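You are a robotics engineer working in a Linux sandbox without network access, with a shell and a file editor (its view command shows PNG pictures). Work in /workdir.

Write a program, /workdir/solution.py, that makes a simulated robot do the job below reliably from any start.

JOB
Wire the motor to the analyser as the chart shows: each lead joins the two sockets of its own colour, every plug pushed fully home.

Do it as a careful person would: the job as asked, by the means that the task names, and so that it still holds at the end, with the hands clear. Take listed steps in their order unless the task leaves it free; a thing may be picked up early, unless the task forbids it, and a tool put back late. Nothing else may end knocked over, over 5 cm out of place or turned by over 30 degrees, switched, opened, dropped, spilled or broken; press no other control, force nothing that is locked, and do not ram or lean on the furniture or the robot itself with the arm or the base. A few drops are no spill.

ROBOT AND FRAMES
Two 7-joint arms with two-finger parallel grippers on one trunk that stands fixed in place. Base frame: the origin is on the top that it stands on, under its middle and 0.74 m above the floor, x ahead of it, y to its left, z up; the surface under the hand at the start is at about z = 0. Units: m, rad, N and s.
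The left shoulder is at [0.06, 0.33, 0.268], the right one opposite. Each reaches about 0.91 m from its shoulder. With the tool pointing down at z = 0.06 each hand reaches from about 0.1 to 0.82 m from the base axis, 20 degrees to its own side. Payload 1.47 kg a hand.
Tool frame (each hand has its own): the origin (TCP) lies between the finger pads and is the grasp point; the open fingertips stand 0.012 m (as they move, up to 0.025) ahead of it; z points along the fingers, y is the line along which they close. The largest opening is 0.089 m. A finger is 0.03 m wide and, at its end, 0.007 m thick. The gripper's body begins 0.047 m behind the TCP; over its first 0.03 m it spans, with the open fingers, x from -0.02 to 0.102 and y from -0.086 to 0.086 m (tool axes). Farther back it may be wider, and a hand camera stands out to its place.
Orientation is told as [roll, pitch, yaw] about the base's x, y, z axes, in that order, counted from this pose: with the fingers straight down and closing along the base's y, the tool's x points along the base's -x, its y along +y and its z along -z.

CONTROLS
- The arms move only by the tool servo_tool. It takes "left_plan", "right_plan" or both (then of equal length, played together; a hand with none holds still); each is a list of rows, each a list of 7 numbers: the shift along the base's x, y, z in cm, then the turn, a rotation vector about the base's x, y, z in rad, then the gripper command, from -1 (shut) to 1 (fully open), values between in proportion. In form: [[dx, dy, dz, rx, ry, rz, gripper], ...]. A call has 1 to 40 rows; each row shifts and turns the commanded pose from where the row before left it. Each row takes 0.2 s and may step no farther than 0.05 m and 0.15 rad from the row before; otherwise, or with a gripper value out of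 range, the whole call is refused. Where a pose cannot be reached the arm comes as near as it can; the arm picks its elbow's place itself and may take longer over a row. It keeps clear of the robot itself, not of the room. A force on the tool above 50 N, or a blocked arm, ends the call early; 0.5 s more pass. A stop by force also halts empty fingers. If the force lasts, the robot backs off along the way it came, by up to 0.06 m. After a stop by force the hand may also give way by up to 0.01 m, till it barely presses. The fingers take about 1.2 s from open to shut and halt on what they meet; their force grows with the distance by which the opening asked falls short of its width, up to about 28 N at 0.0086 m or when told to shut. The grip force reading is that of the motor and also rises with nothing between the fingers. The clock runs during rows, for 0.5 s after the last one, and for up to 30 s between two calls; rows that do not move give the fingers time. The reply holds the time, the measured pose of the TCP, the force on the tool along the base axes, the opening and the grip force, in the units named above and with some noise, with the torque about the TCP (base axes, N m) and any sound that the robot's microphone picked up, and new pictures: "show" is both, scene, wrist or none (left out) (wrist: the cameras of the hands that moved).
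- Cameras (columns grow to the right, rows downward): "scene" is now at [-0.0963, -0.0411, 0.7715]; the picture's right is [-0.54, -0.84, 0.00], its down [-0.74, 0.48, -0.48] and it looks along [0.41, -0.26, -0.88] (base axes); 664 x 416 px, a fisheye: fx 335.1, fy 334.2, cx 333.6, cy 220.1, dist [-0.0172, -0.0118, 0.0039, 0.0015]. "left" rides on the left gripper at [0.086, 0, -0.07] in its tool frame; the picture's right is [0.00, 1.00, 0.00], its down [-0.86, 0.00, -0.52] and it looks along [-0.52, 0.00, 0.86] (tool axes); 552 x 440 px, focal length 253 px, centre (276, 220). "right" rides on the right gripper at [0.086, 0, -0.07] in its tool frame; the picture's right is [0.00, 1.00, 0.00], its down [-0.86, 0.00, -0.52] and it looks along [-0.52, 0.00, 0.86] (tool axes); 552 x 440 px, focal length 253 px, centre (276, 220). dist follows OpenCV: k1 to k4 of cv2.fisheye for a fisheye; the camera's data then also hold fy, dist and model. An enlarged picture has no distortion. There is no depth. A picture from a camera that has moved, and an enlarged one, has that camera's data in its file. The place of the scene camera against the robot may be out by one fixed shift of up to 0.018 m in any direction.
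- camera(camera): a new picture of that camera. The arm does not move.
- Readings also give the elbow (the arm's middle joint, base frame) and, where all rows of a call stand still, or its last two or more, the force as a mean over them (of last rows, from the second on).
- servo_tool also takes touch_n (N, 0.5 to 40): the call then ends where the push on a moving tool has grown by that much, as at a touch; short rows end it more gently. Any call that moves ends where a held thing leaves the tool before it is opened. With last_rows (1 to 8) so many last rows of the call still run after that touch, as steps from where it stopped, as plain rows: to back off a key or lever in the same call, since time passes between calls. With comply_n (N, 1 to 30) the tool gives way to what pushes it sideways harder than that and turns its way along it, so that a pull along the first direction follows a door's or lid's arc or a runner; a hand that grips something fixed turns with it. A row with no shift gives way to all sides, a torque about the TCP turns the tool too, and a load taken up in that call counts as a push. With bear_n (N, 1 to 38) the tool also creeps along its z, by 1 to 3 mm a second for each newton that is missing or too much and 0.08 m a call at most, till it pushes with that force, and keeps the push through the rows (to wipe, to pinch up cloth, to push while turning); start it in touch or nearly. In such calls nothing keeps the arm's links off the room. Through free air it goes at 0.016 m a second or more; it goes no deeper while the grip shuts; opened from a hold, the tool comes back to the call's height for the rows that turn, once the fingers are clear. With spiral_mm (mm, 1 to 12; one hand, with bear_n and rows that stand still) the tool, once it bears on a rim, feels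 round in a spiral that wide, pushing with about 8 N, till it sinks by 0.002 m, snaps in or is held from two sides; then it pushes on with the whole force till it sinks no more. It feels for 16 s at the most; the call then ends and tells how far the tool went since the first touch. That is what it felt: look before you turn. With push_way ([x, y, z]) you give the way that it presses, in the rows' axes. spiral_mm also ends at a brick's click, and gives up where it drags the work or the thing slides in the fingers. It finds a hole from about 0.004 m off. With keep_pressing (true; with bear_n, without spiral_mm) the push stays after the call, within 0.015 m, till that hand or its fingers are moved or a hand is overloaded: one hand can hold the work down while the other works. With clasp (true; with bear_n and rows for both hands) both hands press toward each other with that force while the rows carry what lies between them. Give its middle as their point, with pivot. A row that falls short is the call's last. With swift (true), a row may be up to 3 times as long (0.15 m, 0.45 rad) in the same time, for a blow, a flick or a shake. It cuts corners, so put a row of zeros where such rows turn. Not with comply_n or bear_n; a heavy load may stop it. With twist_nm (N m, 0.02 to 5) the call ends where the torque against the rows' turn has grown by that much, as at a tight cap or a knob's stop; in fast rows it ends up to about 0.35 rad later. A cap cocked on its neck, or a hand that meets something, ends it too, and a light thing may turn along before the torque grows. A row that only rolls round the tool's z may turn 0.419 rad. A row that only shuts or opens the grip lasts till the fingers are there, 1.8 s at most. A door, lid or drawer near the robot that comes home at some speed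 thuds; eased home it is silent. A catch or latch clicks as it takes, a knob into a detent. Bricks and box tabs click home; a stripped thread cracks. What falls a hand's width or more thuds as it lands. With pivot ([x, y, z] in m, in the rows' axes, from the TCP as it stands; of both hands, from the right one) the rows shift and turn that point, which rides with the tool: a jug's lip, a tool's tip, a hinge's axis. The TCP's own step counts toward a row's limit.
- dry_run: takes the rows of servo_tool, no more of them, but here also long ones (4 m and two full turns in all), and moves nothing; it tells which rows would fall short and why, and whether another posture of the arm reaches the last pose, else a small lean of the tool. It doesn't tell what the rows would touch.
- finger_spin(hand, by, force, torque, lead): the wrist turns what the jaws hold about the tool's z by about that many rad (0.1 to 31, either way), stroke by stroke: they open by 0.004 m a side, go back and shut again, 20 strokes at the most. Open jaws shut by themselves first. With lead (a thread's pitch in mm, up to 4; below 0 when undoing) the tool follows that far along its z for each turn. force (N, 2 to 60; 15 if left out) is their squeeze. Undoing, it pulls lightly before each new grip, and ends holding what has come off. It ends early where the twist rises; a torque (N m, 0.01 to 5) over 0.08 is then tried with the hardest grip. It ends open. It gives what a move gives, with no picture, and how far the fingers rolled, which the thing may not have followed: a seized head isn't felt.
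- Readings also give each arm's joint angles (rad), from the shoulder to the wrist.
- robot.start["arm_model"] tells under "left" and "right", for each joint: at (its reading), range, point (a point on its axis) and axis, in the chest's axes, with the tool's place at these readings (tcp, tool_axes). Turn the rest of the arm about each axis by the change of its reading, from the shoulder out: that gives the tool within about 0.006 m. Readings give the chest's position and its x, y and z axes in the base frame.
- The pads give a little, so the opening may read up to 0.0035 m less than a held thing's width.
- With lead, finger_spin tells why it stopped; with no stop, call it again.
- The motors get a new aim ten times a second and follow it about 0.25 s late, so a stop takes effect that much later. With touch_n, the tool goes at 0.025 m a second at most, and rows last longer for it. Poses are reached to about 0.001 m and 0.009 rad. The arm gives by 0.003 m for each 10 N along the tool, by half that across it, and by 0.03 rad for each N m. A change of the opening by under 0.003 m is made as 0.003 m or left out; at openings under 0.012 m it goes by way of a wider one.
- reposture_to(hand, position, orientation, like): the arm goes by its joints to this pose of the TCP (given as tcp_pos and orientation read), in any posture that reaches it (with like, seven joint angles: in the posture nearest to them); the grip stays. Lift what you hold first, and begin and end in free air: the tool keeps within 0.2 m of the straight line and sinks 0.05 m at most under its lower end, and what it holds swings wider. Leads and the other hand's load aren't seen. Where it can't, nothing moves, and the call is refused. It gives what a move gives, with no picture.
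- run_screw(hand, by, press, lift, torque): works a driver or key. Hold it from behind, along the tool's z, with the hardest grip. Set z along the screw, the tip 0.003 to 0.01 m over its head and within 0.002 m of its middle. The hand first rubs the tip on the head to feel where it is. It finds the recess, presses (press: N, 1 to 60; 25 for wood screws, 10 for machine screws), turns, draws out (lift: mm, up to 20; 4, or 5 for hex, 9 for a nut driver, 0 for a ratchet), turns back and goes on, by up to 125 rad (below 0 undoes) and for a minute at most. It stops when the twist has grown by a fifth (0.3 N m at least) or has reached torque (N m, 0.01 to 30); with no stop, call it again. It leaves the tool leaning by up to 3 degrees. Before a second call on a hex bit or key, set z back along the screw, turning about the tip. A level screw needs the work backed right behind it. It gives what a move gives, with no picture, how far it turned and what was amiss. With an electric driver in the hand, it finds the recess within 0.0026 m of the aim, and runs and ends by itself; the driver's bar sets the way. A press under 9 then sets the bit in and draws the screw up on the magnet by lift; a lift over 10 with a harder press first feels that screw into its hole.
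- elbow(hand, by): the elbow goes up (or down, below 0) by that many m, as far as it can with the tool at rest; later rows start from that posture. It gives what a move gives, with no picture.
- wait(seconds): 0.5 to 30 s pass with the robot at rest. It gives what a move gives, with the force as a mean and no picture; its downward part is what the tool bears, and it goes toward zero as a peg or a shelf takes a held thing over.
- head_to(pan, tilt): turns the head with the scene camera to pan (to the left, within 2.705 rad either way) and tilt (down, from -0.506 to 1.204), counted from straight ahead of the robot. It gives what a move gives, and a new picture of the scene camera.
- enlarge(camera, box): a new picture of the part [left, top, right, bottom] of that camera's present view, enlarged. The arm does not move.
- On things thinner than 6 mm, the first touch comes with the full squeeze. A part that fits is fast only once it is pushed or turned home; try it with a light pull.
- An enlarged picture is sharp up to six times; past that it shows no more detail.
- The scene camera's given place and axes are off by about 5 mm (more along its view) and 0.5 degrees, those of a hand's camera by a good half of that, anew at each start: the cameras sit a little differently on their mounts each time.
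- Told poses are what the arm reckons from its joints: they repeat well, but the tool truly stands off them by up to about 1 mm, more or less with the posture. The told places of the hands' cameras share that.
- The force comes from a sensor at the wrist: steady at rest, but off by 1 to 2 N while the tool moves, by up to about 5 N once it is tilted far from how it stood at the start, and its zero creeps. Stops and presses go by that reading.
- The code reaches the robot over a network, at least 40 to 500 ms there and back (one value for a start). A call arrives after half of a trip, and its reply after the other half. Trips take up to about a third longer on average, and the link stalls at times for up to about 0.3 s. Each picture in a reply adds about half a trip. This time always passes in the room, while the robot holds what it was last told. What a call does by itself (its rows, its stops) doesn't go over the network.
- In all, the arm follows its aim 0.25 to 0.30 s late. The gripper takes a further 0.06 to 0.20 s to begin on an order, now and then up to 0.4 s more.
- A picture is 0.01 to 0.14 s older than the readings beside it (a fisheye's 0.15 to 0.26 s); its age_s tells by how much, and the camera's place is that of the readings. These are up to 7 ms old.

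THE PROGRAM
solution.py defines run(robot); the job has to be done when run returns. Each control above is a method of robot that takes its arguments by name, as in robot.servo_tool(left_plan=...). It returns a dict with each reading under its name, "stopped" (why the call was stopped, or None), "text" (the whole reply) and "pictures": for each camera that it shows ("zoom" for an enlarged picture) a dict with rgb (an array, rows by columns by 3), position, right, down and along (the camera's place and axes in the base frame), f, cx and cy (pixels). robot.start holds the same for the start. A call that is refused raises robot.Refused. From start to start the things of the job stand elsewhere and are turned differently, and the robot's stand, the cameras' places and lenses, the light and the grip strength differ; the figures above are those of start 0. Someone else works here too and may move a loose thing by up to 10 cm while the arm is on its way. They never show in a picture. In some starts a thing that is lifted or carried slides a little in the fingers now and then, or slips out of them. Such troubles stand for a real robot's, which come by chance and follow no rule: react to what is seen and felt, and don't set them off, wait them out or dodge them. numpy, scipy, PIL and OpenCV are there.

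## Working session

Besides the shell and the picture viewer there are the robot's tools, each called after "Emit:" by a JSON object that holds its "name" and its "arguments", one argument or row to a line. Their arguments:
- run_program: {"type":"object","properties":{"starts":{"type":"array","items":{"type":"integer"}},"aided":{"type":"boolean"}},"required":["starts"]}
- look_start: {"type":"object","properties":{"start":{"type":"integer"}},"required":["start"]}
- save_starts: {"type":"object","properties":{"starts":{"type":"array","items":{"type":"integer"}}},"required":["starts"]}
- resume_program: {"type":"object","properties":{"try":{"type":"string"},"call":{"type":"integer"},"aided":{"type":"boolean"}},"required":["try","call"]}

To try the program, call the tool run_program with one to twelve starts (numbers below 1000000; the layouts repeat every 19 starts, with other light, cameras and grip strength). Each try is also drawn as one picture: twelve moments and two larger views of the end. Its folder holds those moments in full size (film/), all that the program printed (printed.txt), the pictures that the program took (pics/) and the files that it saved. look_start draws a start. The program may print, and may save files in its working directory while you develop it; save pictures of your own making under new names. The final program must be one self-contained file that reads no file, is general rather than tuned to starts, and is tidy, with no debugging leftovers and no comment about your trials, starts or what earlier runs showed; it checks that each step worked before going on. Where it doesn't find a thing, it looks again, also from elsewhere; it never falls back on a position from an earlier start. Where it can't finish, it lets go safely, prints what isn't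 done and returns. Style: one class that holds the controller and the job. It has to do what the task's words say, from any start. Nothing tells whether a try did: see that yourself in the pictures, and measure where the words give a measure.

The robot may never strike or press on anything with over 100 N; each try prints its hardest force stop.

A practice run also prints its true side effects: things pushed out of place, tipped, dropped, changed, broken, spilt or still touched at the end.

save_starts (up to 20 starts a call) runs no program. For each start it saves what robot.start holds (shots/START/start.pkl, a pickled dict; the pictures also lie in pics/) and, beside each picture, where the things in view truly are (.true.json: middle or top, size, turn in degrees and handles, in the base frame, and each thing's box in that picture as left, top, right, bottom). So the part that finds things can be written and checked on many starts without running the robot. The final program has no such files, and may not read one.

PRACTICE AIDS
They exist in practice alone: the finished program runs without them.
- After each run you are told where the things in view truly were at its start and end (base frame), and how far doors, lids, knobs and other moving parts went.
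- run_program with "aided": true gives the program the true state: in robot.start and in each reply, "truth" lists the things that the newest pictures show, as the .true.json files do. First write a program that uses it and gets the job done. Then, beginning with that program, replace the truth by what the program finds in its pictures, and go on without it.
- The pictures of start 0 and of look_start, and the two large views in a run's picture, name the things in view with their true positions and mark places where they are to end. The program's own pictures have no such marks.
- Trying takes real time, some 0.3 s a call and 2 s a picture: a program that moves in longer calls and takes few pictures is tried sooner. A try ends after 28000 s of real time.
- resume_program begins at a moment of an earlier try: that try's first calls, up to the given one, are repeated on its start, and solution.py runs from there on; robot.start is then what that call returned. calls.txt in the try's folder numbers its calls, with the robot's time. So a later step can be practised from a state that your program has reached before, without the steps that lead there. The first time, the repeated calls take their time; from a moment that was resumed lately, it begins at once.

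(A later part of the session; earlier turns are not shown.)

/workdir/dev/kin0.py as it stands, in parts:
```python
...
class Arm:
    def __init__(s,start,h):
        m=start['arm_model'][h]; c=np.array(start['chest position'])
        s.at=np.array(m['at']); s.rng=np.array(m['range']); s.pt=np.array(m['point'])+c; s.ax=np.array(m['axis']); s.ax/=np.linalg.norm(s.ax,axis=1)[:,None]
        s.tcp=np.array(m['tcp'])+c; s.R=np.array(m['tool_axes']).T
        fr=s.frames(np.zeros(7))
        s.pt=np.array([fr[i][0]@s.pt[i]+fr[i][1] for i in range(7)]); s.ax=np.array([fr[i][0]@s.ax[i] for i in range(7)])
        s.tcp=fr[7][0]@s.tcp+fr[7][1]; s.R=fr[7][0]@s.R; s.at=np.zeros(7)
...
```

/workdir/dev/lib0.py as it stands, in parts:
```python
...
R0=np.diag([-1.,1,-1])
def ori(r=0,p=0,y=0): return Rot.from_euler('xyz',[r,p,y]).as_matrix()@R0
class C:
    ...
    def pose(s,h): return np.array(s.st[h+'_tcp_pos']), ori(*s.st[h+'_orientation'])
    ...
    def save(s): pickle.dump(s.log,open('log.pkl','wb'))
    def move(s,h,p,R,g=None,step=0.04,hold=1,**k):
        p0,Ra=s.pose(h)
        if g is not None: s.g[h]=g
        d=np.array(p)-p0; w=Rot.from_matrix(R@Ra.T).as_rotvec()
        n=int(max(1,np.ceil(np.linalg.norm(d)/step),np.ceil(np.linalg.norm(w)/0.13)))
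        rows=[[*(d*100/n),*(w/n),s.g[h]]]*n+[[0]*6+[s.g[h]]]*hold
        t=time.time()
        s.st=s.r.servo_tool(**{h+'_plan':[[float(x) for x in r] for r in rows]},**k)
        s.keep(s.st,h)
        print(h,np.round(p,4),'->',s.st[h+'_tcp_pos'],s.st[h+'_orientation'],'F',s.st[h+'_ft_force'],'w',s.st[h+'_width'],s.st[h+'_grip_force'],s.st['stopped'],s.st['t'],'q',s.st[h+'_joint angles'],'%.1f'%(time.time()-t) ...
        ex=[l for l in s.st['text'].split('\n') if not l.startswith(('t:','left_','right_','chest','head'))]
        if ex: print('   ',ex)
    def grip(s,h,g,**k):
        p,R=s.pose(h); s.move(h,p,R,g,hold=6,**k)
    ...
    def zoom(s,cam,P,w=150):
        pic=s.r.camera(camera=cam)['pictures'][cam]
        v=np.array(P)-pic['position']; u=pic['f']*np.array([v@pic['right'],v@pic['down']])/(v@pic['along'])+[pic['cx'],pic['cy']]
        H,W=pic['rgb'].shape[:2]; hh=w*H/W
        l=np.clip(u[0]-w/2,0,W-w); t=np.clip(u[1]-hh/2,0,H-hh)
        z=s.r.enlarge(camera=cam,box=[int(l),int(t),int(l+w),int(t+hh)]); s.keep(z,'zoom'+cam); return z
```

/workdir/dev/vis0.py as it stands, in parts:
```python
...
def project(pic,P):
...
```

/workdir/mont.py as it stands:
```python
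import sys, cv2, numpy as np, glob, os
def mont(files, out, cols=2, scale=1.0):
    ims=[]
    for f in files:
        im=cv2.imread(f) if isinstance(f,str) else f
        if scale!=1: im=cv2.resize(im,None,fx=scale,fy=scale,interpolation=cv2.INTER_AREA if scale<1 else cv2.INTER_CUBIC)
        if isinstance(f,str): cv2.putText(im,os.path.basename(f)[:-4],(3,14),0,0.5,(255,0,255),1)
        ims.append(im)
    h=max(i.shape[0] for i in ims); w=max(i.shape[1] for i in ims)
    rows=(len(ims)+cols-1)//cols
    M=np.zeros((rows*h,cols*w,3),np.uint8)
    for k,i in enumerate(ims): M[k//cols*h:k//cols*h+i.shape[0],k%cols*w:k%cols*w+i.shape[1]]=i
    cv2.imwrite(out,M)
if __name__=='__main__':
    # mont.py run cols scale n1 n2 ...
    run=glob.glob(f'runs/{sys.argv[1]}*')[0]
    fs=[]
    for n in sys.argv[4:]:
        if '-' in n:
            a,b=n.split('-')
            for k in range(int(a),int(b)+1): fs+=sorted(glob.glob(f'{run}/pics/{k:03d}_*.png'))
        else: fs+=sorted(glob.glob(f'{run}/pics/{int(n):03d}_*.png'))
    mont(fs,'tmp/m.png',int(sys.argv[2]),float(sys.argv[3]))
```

View /workdir/tmp/m.png

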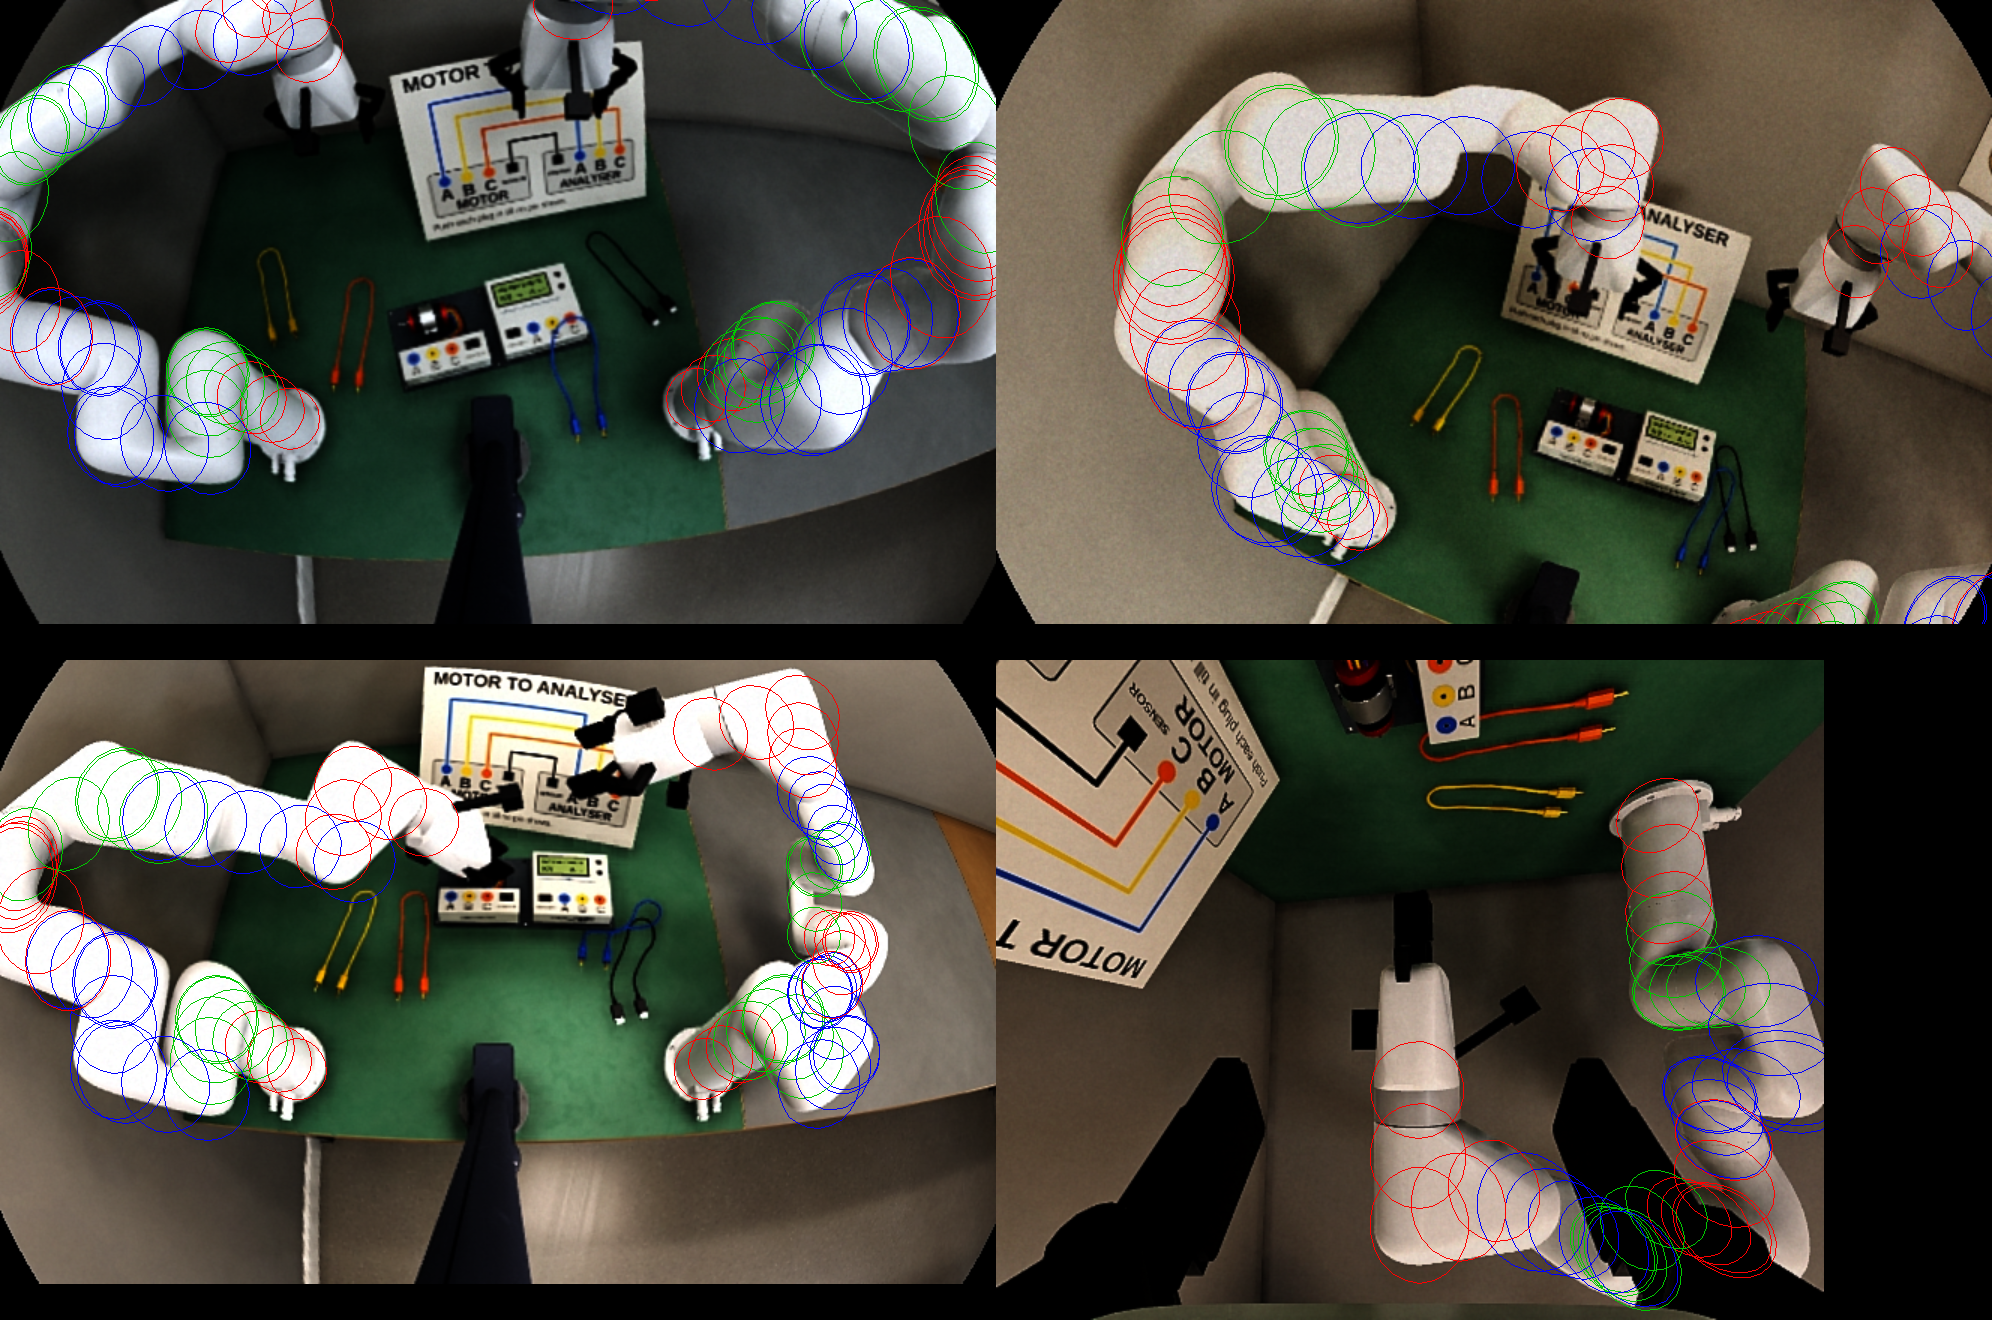

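```bash
cd /workdir; cat > dev/kin.py <<'EOF'
import numpy as np
from scipy.spatial.transform import Rotation

HANDS = ("left", "right")
SIDE = {"left": -1.0, "right": 1.0}
UP = np.array([0.0, 0.0, 1.0])
# Arm at zero angles, from the shoulder: elbow, wrist, TCP.
ELBOW = np.array([0.0525, 0.0, 0.293])
WRIST = np.array([-0.025, 0.0, 0.6355])
TCP = np.array([-0.101, 0.0, 0.8823])
TOOL_AT_ZERO = np.diag([-1.0, -1.0, 1.0])
TOOL_DOWN = np.diag([-1.0, 1.0, -1.0])
JOINT_POINTS = np.array([[0, 0, 0], [0, 0, 0], [0, 0, 0], ELBOW, WRIST, WRIST, TCP])
LINK_BALLS = np.array([
    [0, 0, 0, -0.245, 0.065], [0, 0, 0, -0.19, 0.052], [0, 0, 0, -0.14, 0.052],
    [1, 0, 0, -0.08, 0.054], [1, 0, 0, 0, 0.056], [1, 0, 0.05, 0, 0.052],
    [2, 0, 0.09, 0, 0.055], [2, 0, 0.09, 0.06, 0.052], [2, 0, 0.085, 0.125, 0.055], [2, 0, 0.01, 0.135, 0.054], [2, 0, 0, 0.19, 0.05],
    [3, 0.015, 0, 0.24, 0.052], [3, 0.0525, 0, 0.293, 0.054],
    [4, 0.0525, -0.075, 0.293, 0.052], [4, 0.015, -0.075, 0.345, 0.05], [4, -0.025, -0.07, 0.395, 0.052], [4, -0.025, -0.01, 0.41, 0.048],
    [5, -0.025, 0, 0.47, 0.044], [5, -0.025, -0.01, 0.52, 0.046], [5, -0.025, -0.045, 0.575, 0.04], [5, -0.025, -0.055, 0.6355, 0.044],
    [6, -0.025, 0, 0.6355, 0.046], [6, -0.101, 0, 0.62, 0.046], [6, -0.09, 0, 0.665, 0.048], [6, -0.101, 0, 0.71, 0.043]])
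HAND_BALLS = np.array([
    [0, 0.018, -0.135, 0.039], [0, -0.018, -0.135, 0.039], [0, 0.022, -0.1, 0.036], [0, -0.022, -0.1, 0.036],
    [0, 0.024, -0.068, 0.033], [0, -0.024, -0.068, 0.033], [0, 0.05, -0.165, 0.012], [0, -0.05, -0.165, 0.012],
    [-0.046, 0, -0.095, 0.018], [-0.046, 0, -0.11, 0.018],
    [0.093, 0, -0.082, 0.021], [0.06, 0, -0.105, 0.014],
    [0, 0.055, -0.045, 0.014], [0, -0.055, -0.045, 0.014], [0, 0.03, -0.028, 0.016], [0, -0.03, -0.028, 0.016]])


def unit(v):
    v = np.asarray(v, float)
    return v / np.maximum(np.linalg.norm(v, axis=-1, keepdims=True), 1e-12)


def about(axis, angle):
    """Rotation matrices about the x, y or z axis (0, 1, 2), for any array of angles."""
    angle = np.asarray(angle, float)
    out = np.zeros(angle.shape + (3, 3))
    i, j = (axis + 1) % 3, (axis + 2) % 3
    out[..., axis, axis] = 1
    out[..., i, i] = out[..., j, j] = np.cos(angle)
    out[..., j, i] = np.sin(angle)
    out[..., i, j] = -out[..., j, i]
    return out


def apply(R, v):
    return (R @ np.asarray(v, float)[..., None])[..., 0]


def tool_axes(yaw, lean):
    return about(2, yaw) @ about(1, lean) @ TOOL_DOWN


def turn_between(a, b):
    return Rotation.from_matrix(b @ np.swapaxes(a, -1, -2)).as_rotvec()


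class Kin:
    def __init__(self, start):
        model = start["arm_model"]
        self.shoulder = {h: np.add(start["chest position"], model[h]["point"][0]) for h in HANDS}
        self.limits = {h: np.array(model[h]["range"]) for h in HANDS}

    def frames(self, hand, q):
        q = np.asarray(q, float)
        R = np.broadcast_to(np.eye(3), q.shape[:-1] + (3, 3))
        t = np.broadcast_to(self.shoulder[hand], q.shape[:-1] + (3,))
        Rs, ts = [R], [t]
        for i, point in enumerate(JOINT_POINTS):
            turned = R @ (about(1, q[..., i]) if i % 2 else about(2, SIDE[hand] * q[..., i]))
            t = t + (R - turned) @ point
            R = turned
            Rs.append(R)
            ts.append(t)
        return np.stack(Rs, -3), np.stack(ts, -2)

    def forward(self, hand, q):
        R, t = self.frames(hand, q)
        return R[..., 7, :, :] @ TCP + t[..., 7, :], R[..., 7, :, :] @ TOOL_AT_ZERO

    def balls(self, hand, q):
        R, t = self.frames(hand, q)
        link = np.r_[LINK_BALLS[:, 0].astype(int), np.full(len(HAND_BALLS), 7)]
        local = np.vstack([LINK_BALLS[:, 1:4] * [1, SIDE[hand], 1], TCP + HAND_BALLS[:, :3] @ TOOL_AT_ZERO])
        return apply(R[..., link, :, :], local) + t[..., link, :]

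    def postures(self, hand, p, R, step=0.06):
        s = SIDE[hand]
        low, high = self.limits[hand].T
        q7 = np.tile(np.arange(low[6], high[6], step), 4)
        branch, flip = np.repeat([[1, -1, 1, -1], [1, 1, -1, -1]], len(q7) // 4, axis=1)
        R6 = R @ TOOL_AT_ZERO @ about(2, -s * q7)
        reach = p + R6 @ (WRIST - TCP) - self.shoulder[hand]
        fore = WRIST - ELBOW
        a, b = np.linalg.norm(ELBOW), np.linalg.norm(fore)
        with np.errstate(invalid="ignore", divide="ignore"):
            q4 = np.arccos(((reach ** 2).sum(1) - a * a - b * b) / (2 * a * b))
            q4 += np.arctan2(ELBOW[0], ELBOW[2]) - np.arctan2(fore[0], fore[2])
            R4 = about(1, q4)
            u0, u = unit(ELBOW + R4 @ fore), unit(reach)
            cos = (R4[:, :, 2] * u0).sum(1)
            n0 = unit(R4[:, :, 2] - cos[:, None] * u0)
            along = (R6[:, :, 1] * u).sum(1)
            across = unit(R6[:, :, 1] - along[:, None] * u)
            c = -cos * along / np.sqrt((1 - cos ** 2) * (1 - along ** 2))
            n = c[:, None] * across + (branch * np.sqrt(1 - c * c))[:, None] * np.cross(u, across)
        R3 = np.stack([u, n, np.cross(u, n)], -1) @ np.stack([u0, n0, np.cross(u0, n0)], -2)
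        rest = np.swapaxes(R3 @ R4, 1, 2) @ R6
        q6 = np.arctan2(-rest[:, 2, 0], rest[:, 2, 2])
        q = np.column_stack([
            s * np.arctan2(flip * R3[:, 1, 2], flip * R3[:, 0, 2]), flip * np.arccos(np.clip(R3[:, 2, 2], -1, 1)),
            s * np.arctan2(flip * R3[:, 2, 1], -flip * R3[:, 2, 0]), q4,
            s * np.arctan2(-rest[:, 0, 1], rest[:, 1, 1]), q6, q7])
        return q[((q > low) & (q < high)).all(1)]

    def follow(self, hand, q, p, R):
        """Least joint motion that brings the postures q to the near pose(s) p, R."""
        q = np.array(q, float)
        for _ in range(2):
            Rs, ts = self.frames(hand, q)
            tcp = Rs[..., 7, :, :] @ TCP + ts[..., 7, :]
            axes = np.stack([Rs[..., i, :, 1] if i % 2 else SIDE[hand] * Rs[..., i, :, 2] for i in range(7)], -2)
            points = apply(Rs[..., :7, :, :], JOINT_POINTS) + ts[..., :7, :]
            Jt = np.concatenate([np.cross(axes, tcp[..., None, :] - points), axes], -1)
            D = R @ np.swapaxes(Rs[..., 7, :, :] @ TOOL_AT_ZERO, -1, -2)
            turn = np.stack([D[..., 2, 1] - D[..., 1, 2], D[..., 0, 2] - D[..., 2, 0], D[..., 1, 0] - D[..., 0, 1]], -1) / 2
            miss = np.concatenate([p - tcp, turn], -1)
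            q += (Jt @ np.linalg.solve(np.swapaxes(Jt, -1, -2) @ Jt + 1e-5 * np.eye(6), miss[..., None]))[..., 0]
        return q
RADII = np.r_[LINK_BALLS[:, 4], HAND_BALLS[:, 3]]
EOF
cat > tmp/a.py <<'EOF'
import sys; sys.path.insert(0,'dev')
from kin import *; import pickle,time
np.set_printoptions(precision=3,suppress=True,linewidth=150)
d=pickle.load(open(f'shots/0/start.pkl','rb')); k=Kin(d)
for h in HANDS:
    print(k.forward(h,d[h+'_joint angles'])[0],d[h+'_tcp_pos'])
    p=np.array(d[h+'_tcp_pos']);R=tool_axes(0.3,0.4); t=time.time(); Q=k.postures(h,p,R); print(time.time()-t,len(Q)); P,RR=k.forward(h,Q); print(np.abs(P-p).max(),np.abs(RR-R).max())
b=k.balls('left',[1.466,-0.536,-0.709,2.882,0.126,0.033,-0.604]); print((b[:,1]+RADII).max(),(b[:,1]+RADII).argmax())
for name,h,p,R in [('pick','left',[0.21,0.155,0.025],tool_axes(0.03,0.96)),('ins','left',[0.33,0.013,0.075],tool_axes(0,-0.61)),('pick','right',[0.17,-0.196,0.025],tool_axes(0.2,0.96)),('ins','right',[0.33,-0.08,0.075],tool_axes(0,-0.61))]:
    Q=k.postures(h,np.array(p),R,0.15); b=k.balls(h,Q); print(name,h)
    for q,bb in zip(Q,b):
        if abs(q[2])<1.7 and (bb[6:25,2]-RADII[6:25]).min()>0.03: print(q,'ymax %.3f'%(bb[:,1]+RADII).max())
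EOF
python3 tmp/a.py
```

```text
[0.451 0.103 0.276] [0.4509, 0.1031, 0.2759]
0.000885009765625 71
6.106226635438361e-16 7.771561172376096e-16
[ 0.356 -0.161  0.34 ] [0.3566, -0.1616, 0.3396]
0.0007162094116210938 144
6.661338147750939e-16 2.1649348980190553e-15
0.5481251036399443 13
pick left
[ 1.17   1.21  -0.903  2.062 -2.191 -1.638 -0.504] ymax 0.395
[ 1.007  1.064 -0.707  2.031 -2.319 -1.492 -0.354] ymax 0.395
[ 0.829  0.967 -0.494  2.004 -2.45  -1.381 -0.204] ymax 0.395
[ 0.646  0.913 -0.273  1.98  -2.583 -1.298 -0.054] ymax 0.395
[ 0.466  0.893 -0.054  1.961 -2.717 -1.238  0.096] ymax 0.395
[ 0.299  0.903  0.155  1.947 -2.852 -1.197  0.246] ymax 0.395
[ 0.148  0.936  0.349  1.938 -2.987 -1.173  0.396] ymax 0.395
[-0.101  1.056  0.69   1.937  3.025 -1.169  0.696] ymax 0.437
[-0.202  1.14   0.839  1.944  2.89  -1.189  0.846] ymax 0.454
[-0.29   1.24   0.975  1.957  2.755 -1.225  0.996] ymax 0.468
[-0.366  1.358  1.103  1.974  2.621 -1.279  1.146] ymax 0.479
[-0.431  1.496  1.223  1.997  2.488 -1.355  1.296] ymax 0.485
[-0.486  1.66   1.339  2.023  2.356 -1.457  1.446] ymax 0.485
[-0.527  1.855  1.456  2.053  2.227 -1.592  1.596] ymax 0.485
[ 0.249  0.377  0.214  2.423  0.357  1.249 -2.904] ymax 0.400
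[-0.176  0.451  0.619  2.433  0.195  1.201 -2.754] ymax 0.448
[-0.444  0.571  0.863  2.438  0.032  1.182 -2.604] ymax 0.491
[-0.617  0.712  1.011  2.436 -0.131  1.19  -2.454] ymax 0.529
[-0.739  0.871  1.109  2.428 -0.293  1.226 -2.304] ymax 0.562
[-0.832  1.049  1.181  2.414 -0.453  1.294 -2.154] ymax 0.589
[-0.91   1.252  1.242  2.395 -0.61   1.397 -2.004] ymax 0.608
[-0.978  1.488  1.3    2.371 -0.762  1.543 -1.854] ymax 0.613
[-1.04   1.766  1.361  2.343 -0.909  1.741 -1.704] ymax 0.604
[ 1.834  2.043 -1.595  2.231  1.283  2.729  2.346] ymax 0.409
[ 1.827  1.671 -1.465  2.267  1.2    2.403  2.496] ymax 0.408
[ 1.77   1.293 -1.337  2.302  1.083  2.081  2.646] ymax 0.403
[ 1.662  0.961 -1.193  2.334  0.949  1.807  2.796] ymax 0.395
[ 1.486  0.692 -1.     2.364  0.805  1.593  2.946] ymax 0.395
[ 2.615 -1.855 -1.685  2.053  2.227 -1.592  1.596] ymax 0.519
[-1.315 -1.671  1.677  2.267  1.2    2.403  2.496] ymax 0.395
ins left
[-0.401  1.923  1.696  2.639 -2.262  2.226 -1.254] ymax 0.457
[-0.428  1.623  1.677  2.608 -2.046  1.99  -1.104] ymax 0.468
[-0.464  1.05   1.615  2.574 -1.772  1.487 -0.954] ymax 0.462
[ 2.298  1.47  -1.69   2.336 -1.695 -0.977 -0.054] ymax 0.445
[ 2.312  1.126 -1.571  2.3   -1.969 -0.672  0.096] ymax 0.446
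[ 2.297  0.991 -1.501  2.266 -2.154 -0.564  0.246] ymax 0.445
[ 2.278  0.906 -1.439  2.236 -2.317 -0.504  0.396] ymax 0.444
[ 2.257  0.844 -1.378  2.21  -2.472 -0.467  0.546] ymax 0.442
[ 2.235  0.795 -1.316  2.188 -2.621 -0.443  0.696] ymax 0.441
[ 2.212  0.753 -1.253  2.172 -2.768 -0.427  0.846] ymax 0.439
[ 2.187  0.715 -1.188  2.16  -2.913 -0.417  0.996] ymax 0.437
[ 2.099  0.613 -0.978  2.158  2.939 -0.416  1.446] ymax 0.430
[ 2.06   0.579 -0.899  2.169  2.795 -0.425  1.596] ymax 0.427
[ 2.01   0.543 -0.811  2.185  2.649 -0.439  1.746] ymax 0.423
[ 1.944  0.505 -0.707  2.206  2.5   -0.462  1.896] ymax 0.418
[ 1.846  0.464 -0.573  2.231  2.347 -0.496  2.046] ymax 0.410
[ 1.686  0.421 -0.378  2.26   2.185 -0.55   2.196] ymax 0.395
[ 1.385  0.388 -0.042  2.293  2.006 -0.646  2.346] ymax 0.395
[ 0.764  0.459  0.625  2.329  1.769 -0.872  2.496] ymax 0.395
[ 2.676  1.018 -1.363  2.598  1.166  0.41  -2.754] ymax 0.466
[ 2.643  0.855 -1.342  2.63   0.942  0.274 -2.604] ymax 0.464
[ 2.624  0.761 -1.347  2.657  0.736  0.205 -2.454] ymax 0.463
[ 2.613  0.696 -1.365  2.679  0.534  0.166 -2.304] ymax 0.463
[ 2.605  0.646 -1.393  2.695  0.333  0.143 -2.154] ymax 0.462
[ 2.597  0.603 -1.426  2.703  0.131  0.133 -2.004] ymax 0.462
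[ 2.588  0.562 -1.459  2.704 -0.071  0.131 -1.854] ymax 0.462
[ 2.577  0.521 -1.488  2.698 -0.273  0.139 -1.704] ymax 0.461
[ 2.561  0.473 -1.51   2.684 -0.474  0.158 -1.554] ymax 0.460
[ 2.539  0.414 -1.52   2.665 -0.676  0.191 -1.404] ymax 0.459
[ 2.506  0.331 -1.51   2.639 -0.88   0.249 -1.254] ymax 0.458
[ 2.422  0.197 -1.434  2.608 -1.095  0.358 -1.104] ymax 0.453
[-0.273  0.131  1.287  2.574 -1.369  0.639 -0.954] ymax 0.395
[ 0.173  1.105  1.327  2.329  1.373 -1.561  2.496] ymax 0.395
[ 2.74  -1.923 -1.446  2.639 -2.262  2.226 -1.254] ymax 0.509
[ 2.714 -1.623 -1.465  2.608 -2.046  1.99  -1.104] ymax 0.514
[ 2.678 -1.05  -1.526  2.574 -1.772  1.487 -0.954] ymax 0.510
[-0.843 -1.47   1.452  2.336 -1.695 -0.977 -0.054] ymax 0.395
[-0.83  -1.126  1.571  2.3   -1.969 -0.672  0.096] ymax 0.395
[-0.844 -0.991  1.64   2.266 -2.154 -0.564  0.246] ymax 0.395
[-0.553 -0.562  1.683  2.704 -0.071  0.131 -1.854] ymax 0.395
[-0.565 -0.521  1.654  2.698 -0.273  0.139 -1.704] ymax 0.395
[-0.581 -0.473  1.632  2.684 -0.474  0.158 -1.554] ymax 0.395
[-0.602 -0.414  1.621  2.665 -0.676  0.191 -1.404] ymax 0.395
[-0.636 -0.331  1.632  2.639 -0.88   0.249 -1.254] ymax 0.395
[-0.941 -1.945  1.282  2.336 -1.447 -1.422 -0.054] ymax 0.395
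pick right
[ 1.401  1.336 -1.054  2.229 -2.206 -1.647 -0.804] ymax 0.003
[ 1.273  1.165 -0.909  2.2   -2.312 -1.501 -0.654] ymax -0.019
[ 1.128  1.033 -0.744  2.172 -2.425 -1.384 -0.504] ymax -0.046
[ 0.968  0.938 -0.559  2.149 -2.542 -1.295 -0.354] ymax -0.072
[ 0.798  0.876 -0.362  2.129 -2.663 -1.227 -0.204] ymax -0.064
[ 0.625  0.844 -0.158  2.113 -2.785 -1.179 -0.054] ymax -0.053
[ 0.455  0.84   0.044  2.101 -2.908 -1.146  0.096] ymax -0.043
[ 0.294  0.858  0.238  2.095 -3.032 -1.128  0.246] ymax -0.035
[ 0.016  0.954  0.587  2.096  3.002 -1.131  0.546] ymax -0.023
[-0.101  1.029  0.739  2.104  2.878 -1.153  0.696] ymax -0.020
[-0.204  1.12   0.877  2.116  2.755 -1.189  0.846] ymax -0.019
[-0.295  1.229  1.004  2.133  2.633 -1.242  0.996] ymax -0.021
[-0.375  1.359  1.119  2.154  2.513 -1.315  1.146] ymax -0.024
[-0.446  1.512  1.225  2.179  2.396 -1.41   1.296] ymax -0.029
[-0.508  1.692  1.324  2.207  2.285 -1.534  1.446] ymax -0.035
[ 0.018  0.333  0.486  2.555  0.147  1.211 -2.904] ymax -0.107
[-0.352  0.441  0.821  2.557 -0.011  1.2   -2.754] ymax -0.107
[-0.569  0.58   1.003  2.554 -0.168  1.215 -2.604] ymax -0.107
[-0.711  0.74   1.111  2.545 -0.323  1.257 -2.454] ymax -0.107
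[-0.816  0.919  1.182  2.531 -0.474  1.33  -2.304] ymax -0.107
[-0.9    1.123  1.236  2.511 -0.62   1.436 -2.154] ymax -0.107
[-0.973  1.358  1.282  2.488 -0.759  1.583 -2.004] ymax -0.107
[-1.039  1.628  1.325  2.46  -0.885  1.774 -1.854] ymax -0.107
[ 2.031  1.883 -1.468  2.372  1.125  2.472  2.196] ymax 0.052
[ 1.995  1.564 -1.398  2.406  1.064  2.207  2.346] ymax 0.045
[ 1.933  1.243 -1.321  2.438  0.971  1.947  2.496] ymax 0.019
[ 1.842  0.95  -1.227  2.467  0.856  1.723  2.646] ymax -0.008
[ 1.705  0.7   -1.1    2.494  0.725  1.543  2.796] ymax -0.045
[ 1.487  0.497 -0.899  2.517  0.585  1.407  2.946] ymax -0.086
[-1.11  -1.883  1.674  2.372  1.125  2.472  2.196] ymax 0.052
ins right
[-0.711  1.789  1.664  2.827 -2.146  2.068 -1.254] ymax -0.011
[-0.742  1.403  1.694  2.795 -1.939  1.741 -1.104] ymax -0.011
[ 2.393  0.971 -1.675  2.572 -1.871 -0.524 -0.204] ymax 0.002
[ 2.395  0.85  -1.642  2.538 -2.044 -0.422 -0.054] ymax 0.015
[ 2.388  0.782 -1.605  2.506 -2.196 -0.372  0.096] ymax 0.026
[ 2.379  0.736 -1.566  2.478 -2.338 -0.342  0.246] ymax 0.036
[ 2.367  0.7   -1.524  2.452 -2.476 -0.323  0.396] ymax 0.044
[ 2.356  0.671 -1.479  2.431 -2.611 -0.31   0.546] ymax 0.050
[ 2.344  0.645 -1.433  2.415 -2.743 -0.302  0.696] ymax 0.055
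[ 2.332  0.622 -1.385  2.402 -2.874 -0.296  0.846] ymax 0.057
[ 2.321  0.6   -1.337  2.395 -3.005 -0.293  0.996] ymax 0.058
[ 2.298  0.557 -1.239  2.394  3.018 -0.293  1.296] ymax 0.052
[ 2.286  0.535 -1.189  2.401  2.888 -0.296  1.446] ymax 0.046
[ 2.272  0.512 -1.139  2.413  2.757 -0.301  1.596] ymax 0.042
[ 2.256  0.487 -1.088  2.429  2.625 -0.309  1.746] ymax 0.041
[ 2.234  0.458 -1.033  2.45   2.49  -0.322  1.896] ymax 0.038
[ 2.202  0.426 -0.97   2.475  2.353 -0.34   2.046] ymax 0.034
[ 2.149  0.385 -0.888  2.503  2.211 -0.368  2.196] ymax 0.028
[ 2.042  0.333 -0.756  2.534  2.06  -0.416  2.346] ymax 0.020
[ 1.741  0.261 -0.435  2.568  1.891 -0.509  2.496] ymax 0.012
[ 0.29   0.437  1.035  2.604  1.585 -0.944  2.646] ymax 0.002
[ 2.745  0.856 -1.396  2.787  1.251  0.245 -2.904] ymax -0.011
[ 2.729  0.725 -1.407  2.82   1.039  0.13  -2.754] ymax -0.011
[ 2.731  0.66  -1.44   2.849  0.84   0.077 -2.604] ymax -0.011
[ 2.739  0.62  -1.487  2.874  0.64   0.047 -2.454] ymax -0.011
[ 2.748  0.593 -1.543  2.892  0.438  0.03  -2.304] ymax -0.011
[ 2.757  0.573 -1.603  2.904  0.231  0.021 -2.154] ymax -0.011
[ 2.762  0.556 -1.664  2.909  0.023  0.018 -2.004] ymax -0.011
[ 0.216  0.498  1.109  2.604  1.557 -1.008  2.646] ymax 0.002
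[ 2.431 -1.789 -1.478  2.827 -2.146  2.068 -1.254] ymax -0.011
[ 2.399 -1.403 -1.447  2.795 -1.939  1.741 -1.104] ymax -0.011
[ 2.228 -0.553 -1.334  2.759 -1.643  0.955 -0.954] ymax -0.011
[-0.748 -0.971  1.467  2.572 -1.871 -0.524 -0.204] ymax 0.002
[-0.747 -0.85   1.5    2.538 -2.044 -0.422 -0.054] ymax 0.015
[-0.753 -0.782  1.536  2.506 -2.196 -0.372  0.096] ymax 0.026
[-0.763 -0.736  1.576  2.478 -2.338 -0.342  0.246] ymax 0.036
[-0.774 -0.7    1.618  2.452 -2.476 -0.323  0.396] ymax 0.044
[-0.786 -0.671  1.663  2.431 -2.611 -0.31   0.546] ymax 0.050
[-0.403 -0.62   1.655  2.874  0.64   0.047 -2.454] ymax -0.011
[-0.393 -0.593  1.599  2.892  0.438  0.03  -2.304] ymax -0.011
[-0.385 -0.573  1.539  2.904  0.231  0.021 -2.154] ymax -0.011
[-0.38  -0.556  1.478  2.909  0.023  0.018 -2.004] ymax -0.011
[-0.378 -0.539  1.42   2.906 -0.186  0.02  -1.854] ymax -0.011
[-0.379 -0.52   1.367  2.896 -0.393  0.028 -1.704] ymax -0.011
[-0.381 -0.494  1.319  2.878 -0.597  0.043 -1.554] ymax -0.011
[-0.378 -0.457  1.274  2.855 -0.797  0.069 -1.404] ymax -0.011
[-0.357 -0.4    1.221  2.827 -0.996  0.115 -1.254] ymax -0.011
[-0.26  -0.295  1.105  2.795 -1.203  0.21  -1.104] ymax -0.011
[ 1.722 -0.186 -0.859  2.759 -1.499  0.583 -0.954] ymax -0.011
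```

```bash
cd /workdir; cat > dev/lib1.py <<'EOF'
from lib0 import *
from kin import *
np.set_printoptions(precision=4,suppress=True,linewidth=170)
class D(C):
    def __init__(s,robot):
        super().__init__(robot); s.k=Kin(pickle.load(open('/workdir/shots/0/start.pkl','rb')))
        for h in HANDS: s.g[h]=s.st[h+'_width']/0.0888*2-1 if s.st[h+'_grip_force']<5 else -1
        s.g={h:float(np.clip(v,-1,1)) for h,v in s.g.items()}
    def move(s,h,p,R,g=None,**k):
        q=np.array(s.st[h+'_joint angles']); p0,Ra=s.pose(h); w=turn_between(Ra,R)
        for t in np.linspace(0,1,30):
            q=s.k.follow(h,q,p0+(np.array(p)-p0)*t,Rot.from_rotvec(w*t).as_matrix()@Ra)
            b=s.k.balls(h,q)
            assert (b[:,1]+RADII).max()<0.52,('wall',q)
            assert (q>s.k.limits[h][:,0]).all() and (q<s.k.limits[h][:,1]).all(),('limit',q)
        super().move(h,p,R,g,**k)
        assert not (s.st['stopped'] and 'blocked' in s.st['stopped'])
    def repost(s,h,p,R,like):
        Q=s.k.postures(h,np.array(p),R,0.02); q=Q[np.abs(Q-like).sum(1).argmin()]
        s.st=s.r.reposture_to(hand=h,position=[float(x) for x in p],orientation=[float(x) for x in Rot.from_matrix(R@R0).as_euler('xyz')],like=[float(x) for x in q])
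        print('repost',q,s.st[h+'_joint angles'],s.st['t'],s.st['stopped'])
    def truth(s,name):
        th=s.r.camera(camera='scene')['truth']
        out=[t for t in th if t['name'].startswith(name)]
        for t in out: print('  T',{k:v for k,v in t.items() if k not in('size','box')})
        return [t for t in out if 'plug' in t['name']]
    def scene(s,P=(0.3,0,0),w=250):
        from vis0 import project
        pic=s.r.camera(camera='scene')['pictures']['scene']; u=project(pic,P); hh=w*416/664
        l=np.clip(u[0]-w/2,0,664-w); t=np.clip(u[1]-hh/2,0,416-hh)
        s.r.enlarge(camera='scene',box=[int(l),int(t),int(l+w),int(t+hh)])
def grasp(centre,yaw,al,front=0.010):
    "yaw: tool yaw; pin points along -(cos,sin)"
    R=tool_axes(yaw,al); d=-np.array([np.cos(yaw),np.sin(yaw),0])
    sh=np.array([centre[0],centre[1],0.0065])+d*front
    c=sh-d*(0.0012+0.004+0.022*np.cos(al)); c[2]=0.005
    p=c-R@np.array([-0.011,0,0.021])
    return p,R,R.T@(sh-p)
SOCK={k:np.array([0.375,-0.053,0])+about(2,np.radians(-1.12))@np.array([-0.037,y,0.044]) for k,y in dict(mA=.1253,mB=.0955,mC=.0652,mS=.0325,aS=-.0321,aA=-.064,aB=-.094,aC=-.124).items()}
EOF
cat > solution.py <<'EOF'
import sys; sys.path.insert(0,'/workdir/dev')
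from lib1 import *
def run(robot):
    c=D(robot); h='left'; al=np.radians(55)
    robot.head_to(pan=0,tilt=1.15)
    c.move('right',[0.33,-0.35,0.25],ori())
    p,R,sh=grasp([0.194,0.155],np.radians(2),al)
    c.repost(h,p+[0,0,0.12],R,[0.249,0.2,0.214,2.4,0.357,1.5,-2.9])
    c.move(h,p+[0,0,0.03],R,g=-0.3,hold=4,show='wrist')
    c.move(h,p,R,step=0.01,show='wrist')
    c.grip(h,-1,show='wrist')
    c.zoom(h,p+R@sh,120)
    c.move(h,p+[0,0,0.12],R,step=0.02,show='both')
    c.zoom(h,p+[0,0,0.12]+R@sh,120)
    c.truth('orange')
    R2=tool_axes(np.pi,al-np.pi/2); p2=SOCK['mC']-R2@sh
    c.move(h,(p+p2)/2+[0,0,0.11],tool_axes(np.pi/2,0.2),show='both')
    c.move(h,p2+[0,0,0.08],R2,show='both')
    c.zoom(h,SOCK['mC']+[0,0,0.08],120)
    c.truth('orange')
    c.move(h,p2+[0,0,0.018],R2,step=0.02,show='both')
    c.zoom(h,SOCK['mC']+[0,0,0.01],92)
    c.scene(SOCK['mC'],110)
    c.save()
EOF
```

```text
(no output)
```

Emit:
{"name": "run_program", "arguments": {
  "starts": [0],
  "aided": true
}}

```text
start 0: the program ran to its end; ended at 25 s after 22 calls; force stops 0; side effects: none; picture: runs/005_start0/film.png
truly, at the start (base frame, m): blue phase lead middle [0.315, -0.233, 0.004]; blue phase plug middle [0.255, -0.146, 0.006], turned 81.0 degrees; blue phase plug middle [0.248, -0.187, 0.006], turned 81.0 degrees; yellow phase lead middle [0.308, 0.246, 0.003]; yellow phase plug middle [0.211, 0.294, 0.006], turned 75.0 degrees; yellow phase plug middle [0.2, 0.253, 0.006], turned 75.0 degrees; orange phase lead middle [0.301, 0.138, 0.003]; orange phase plug middle [0.194, 0.155, 0.006], turned 92.0 degrees; orange phase plug middle [0.196, 0.113, 0.006], turned 92.0 degrees; sensor lead middle [0.254, -0.234, 0.003]; sensor plug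 middle [0.152, -0.196, 0.006], turned 102.0 degrees; sensor plug middle [0.161, -0.238, 0.006], turned 102.0 degrees; wiring chart middle [0.613, -0.073, 0.133], turned -101.0 degrees; motor test rig middle [0.375, -0.053, 0.027], turned -91.0 degrees
truly, at the end (base frame, m): blue phase lead middle [0.315, -0.233, 0.004]; blue phase plug middle [0.255, -0.146, 0.006], turned 81.0 degrees; blue phase plug middle [0.248, -0.187, 0.006], turned 81.0 degrees; yellow phase lead middle [0.308, 0.246, 0.003]; yellow phase plug middle [0.211, 0.294, 0.006], turned 75.0 degrees; yellow phase plug middle [0.2, 0.253, 0.006], turned 75.0 degrees; orange phase lead middle [0.298, 0.14, 0.003]; orange phase plug middle [0.189, 0.153, 0.006], turned 95.0 degrees; orange phase plug middle [0.196, 0.113, 0.006], turned 92.0 degrees; sensor lead middle [0.254, -0.234, 0.003]; sensor plug middle [0.152, -0.196, 0.006], turned 102.0 degrees; sensor plug middle [0.161, -0.238, 0.006], turned 102.0 degrees; motor test rig middle [0.375, -0.053, 0.027], turned -91.0 degrees; wiring chart middle [0.613, -0.073, 0.133], turned -101.0 degrees
, 0.1558, 0.0265] [0.003, 0.96, 0.04] F [-0.7, 0.1, 2.4] w 0.0313 0.1 None 8.8 q [0.405, 0.368, 0.056, 2.414, 0.403, 1.276, -2.946] 0.9
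    ["left joints allow a turn about the tool's z of: [0.175, -6.283]"]
left [0.213  0.1558 0.0265] -> [0.2136, 0.1555, 0.0268] [0.002, 0.962, 0.038] F [0.6, -0.3, 4.4] w 0.0129 27.4 None 11.5 q [0.403, 0.37, 0.056, 2.41, 0.403, 1.279, -2.948] 1.6
    ["left joints allow a turn about the tool's z of: [0.175, -6.283]"]
left [0.2127 0.1557 0.1461] -> [0.212, 0.1563, 0.1203] [0.003, 0.955, 0.04] F [-0.2, 0.0, -1.1] w 0.0 21.2 stopped in row 5 (left hand): the held thing left the tool; the commanded pose is now the measured one 13.5 q [0.38, 0.096, 0.063, 2.421, 0.382, 1.525, -2.861] 1.6
    ["left joints allow a turn about the tool's z of: [0.175, -5.934]", 'stopped in row 5 (left hand): the held thing left the tool; the commanded pose is now the measured one']
  T {'name': 'orange phase lead', 'centre': [0.298, 0.14, 0.003], 'corners': [[0.212, 0.155, 0.006], [0.219, 0.114, 0.006], [0.367, 0.132, 0.002], [0.365, 0.164, 0.002]], 'top_z': 0.006}
  T {'name': 'orange phase plug', 'centre': [0.189, 0.153, 0.006], 'yaw': 95.0, 'tilt': 90, 'foot_top_z': [0.0, 0.013]}
  T {'name': 'orange phase plug', 'centre': [0.196, 0.113, 0.006], 'yaw': 92.0, 'tilt': 90, 'foot_top_z': [0.0, 0.013]}
left [0.2858 0.0843 0.1594] -> [0.2862, 0.0845, 0.1591] [0.0, 0.204, 1.569] F [-0.4, 0.4, 0.0] w 0.0 21.5 None 17.6 q [0.298, -0.524, 0.457, 2.724, 0.525, 0.826, -1.203] 2.0
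    ["left joints allow a turn about the tool's z of: [3.142, -4.712]"]
left [0.3588 0.0129 0.1527] -> [0.3591, 0.0132, 0.1523] [-0.001, -0.613, 3.137] F [0.1, 0.0, -0.7] w 0.0 21.2 None 21.4 q [0.129, 0.415, 0.572, 1.826, 0.164, 1.443, 0.651] 1.9
    ["left joints allow a turn about the tool's z of: [4.712, -2.443]"]
  T {'name': 'orange phase lead', 'centre': [0.298, 0.14, 0.003], 'corners': [[0.212, 0.155, 0.006], [0.219, 0.114, 0.006], [0.367, 0.132, 0.002], [0.365, 0.164, 0.002]], 'top_z': 0.006}
  T {'name': 'orange phase plug', 'centre': [0.189, 0.153, 0.006], 'yaw': 95.0, 'tilt': 90, 'foot_top_z': [0.0, 0.013]}
  T {'name': 'orange phase plug', 'centre': [0.196, 0.113, 0.006], 'yaw': 92.0, 'tilt': 90, 'foot_top_z': [0.0, 0.013]}
left [0.3588 0.0129 0.0907] -> [0.359, 0.0126, 0.0908] [-0.002, -0.612, -3.138] F [0.0, 0.0, -0.5] w 0.0 21.7 None 23.8 q [0.131, 0.52, 0.572, 1.883, 0.115, 1.295, 0.653] 1.1
    ["left joints allow a turn about the tool's z of: [4.538, -2.618]"]
```

```bash
cd /workdir; ls runs/005*/pics/*.png | xargs -n1 basename | tr '\n' ' '; python3 mont.py 005 3 1 3-13
```

```text
000_left.png 000_right.png 000_scene.png 001_scene.png 004_left.png 006_left.png 007_left.png 008_left.png 009_zoom.png 010_left.png 010_scene.png 011_left.png 012_zoom.png 013_scene.png 014_left.png 014_scene.png 015_left.png 015_scene.png 016_left.png 017_zoom.png 018_scene.png 019_left.png 019_scene.png 020_left.png 021_zoom.png 022_scene.png 023_zoom.png 
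```

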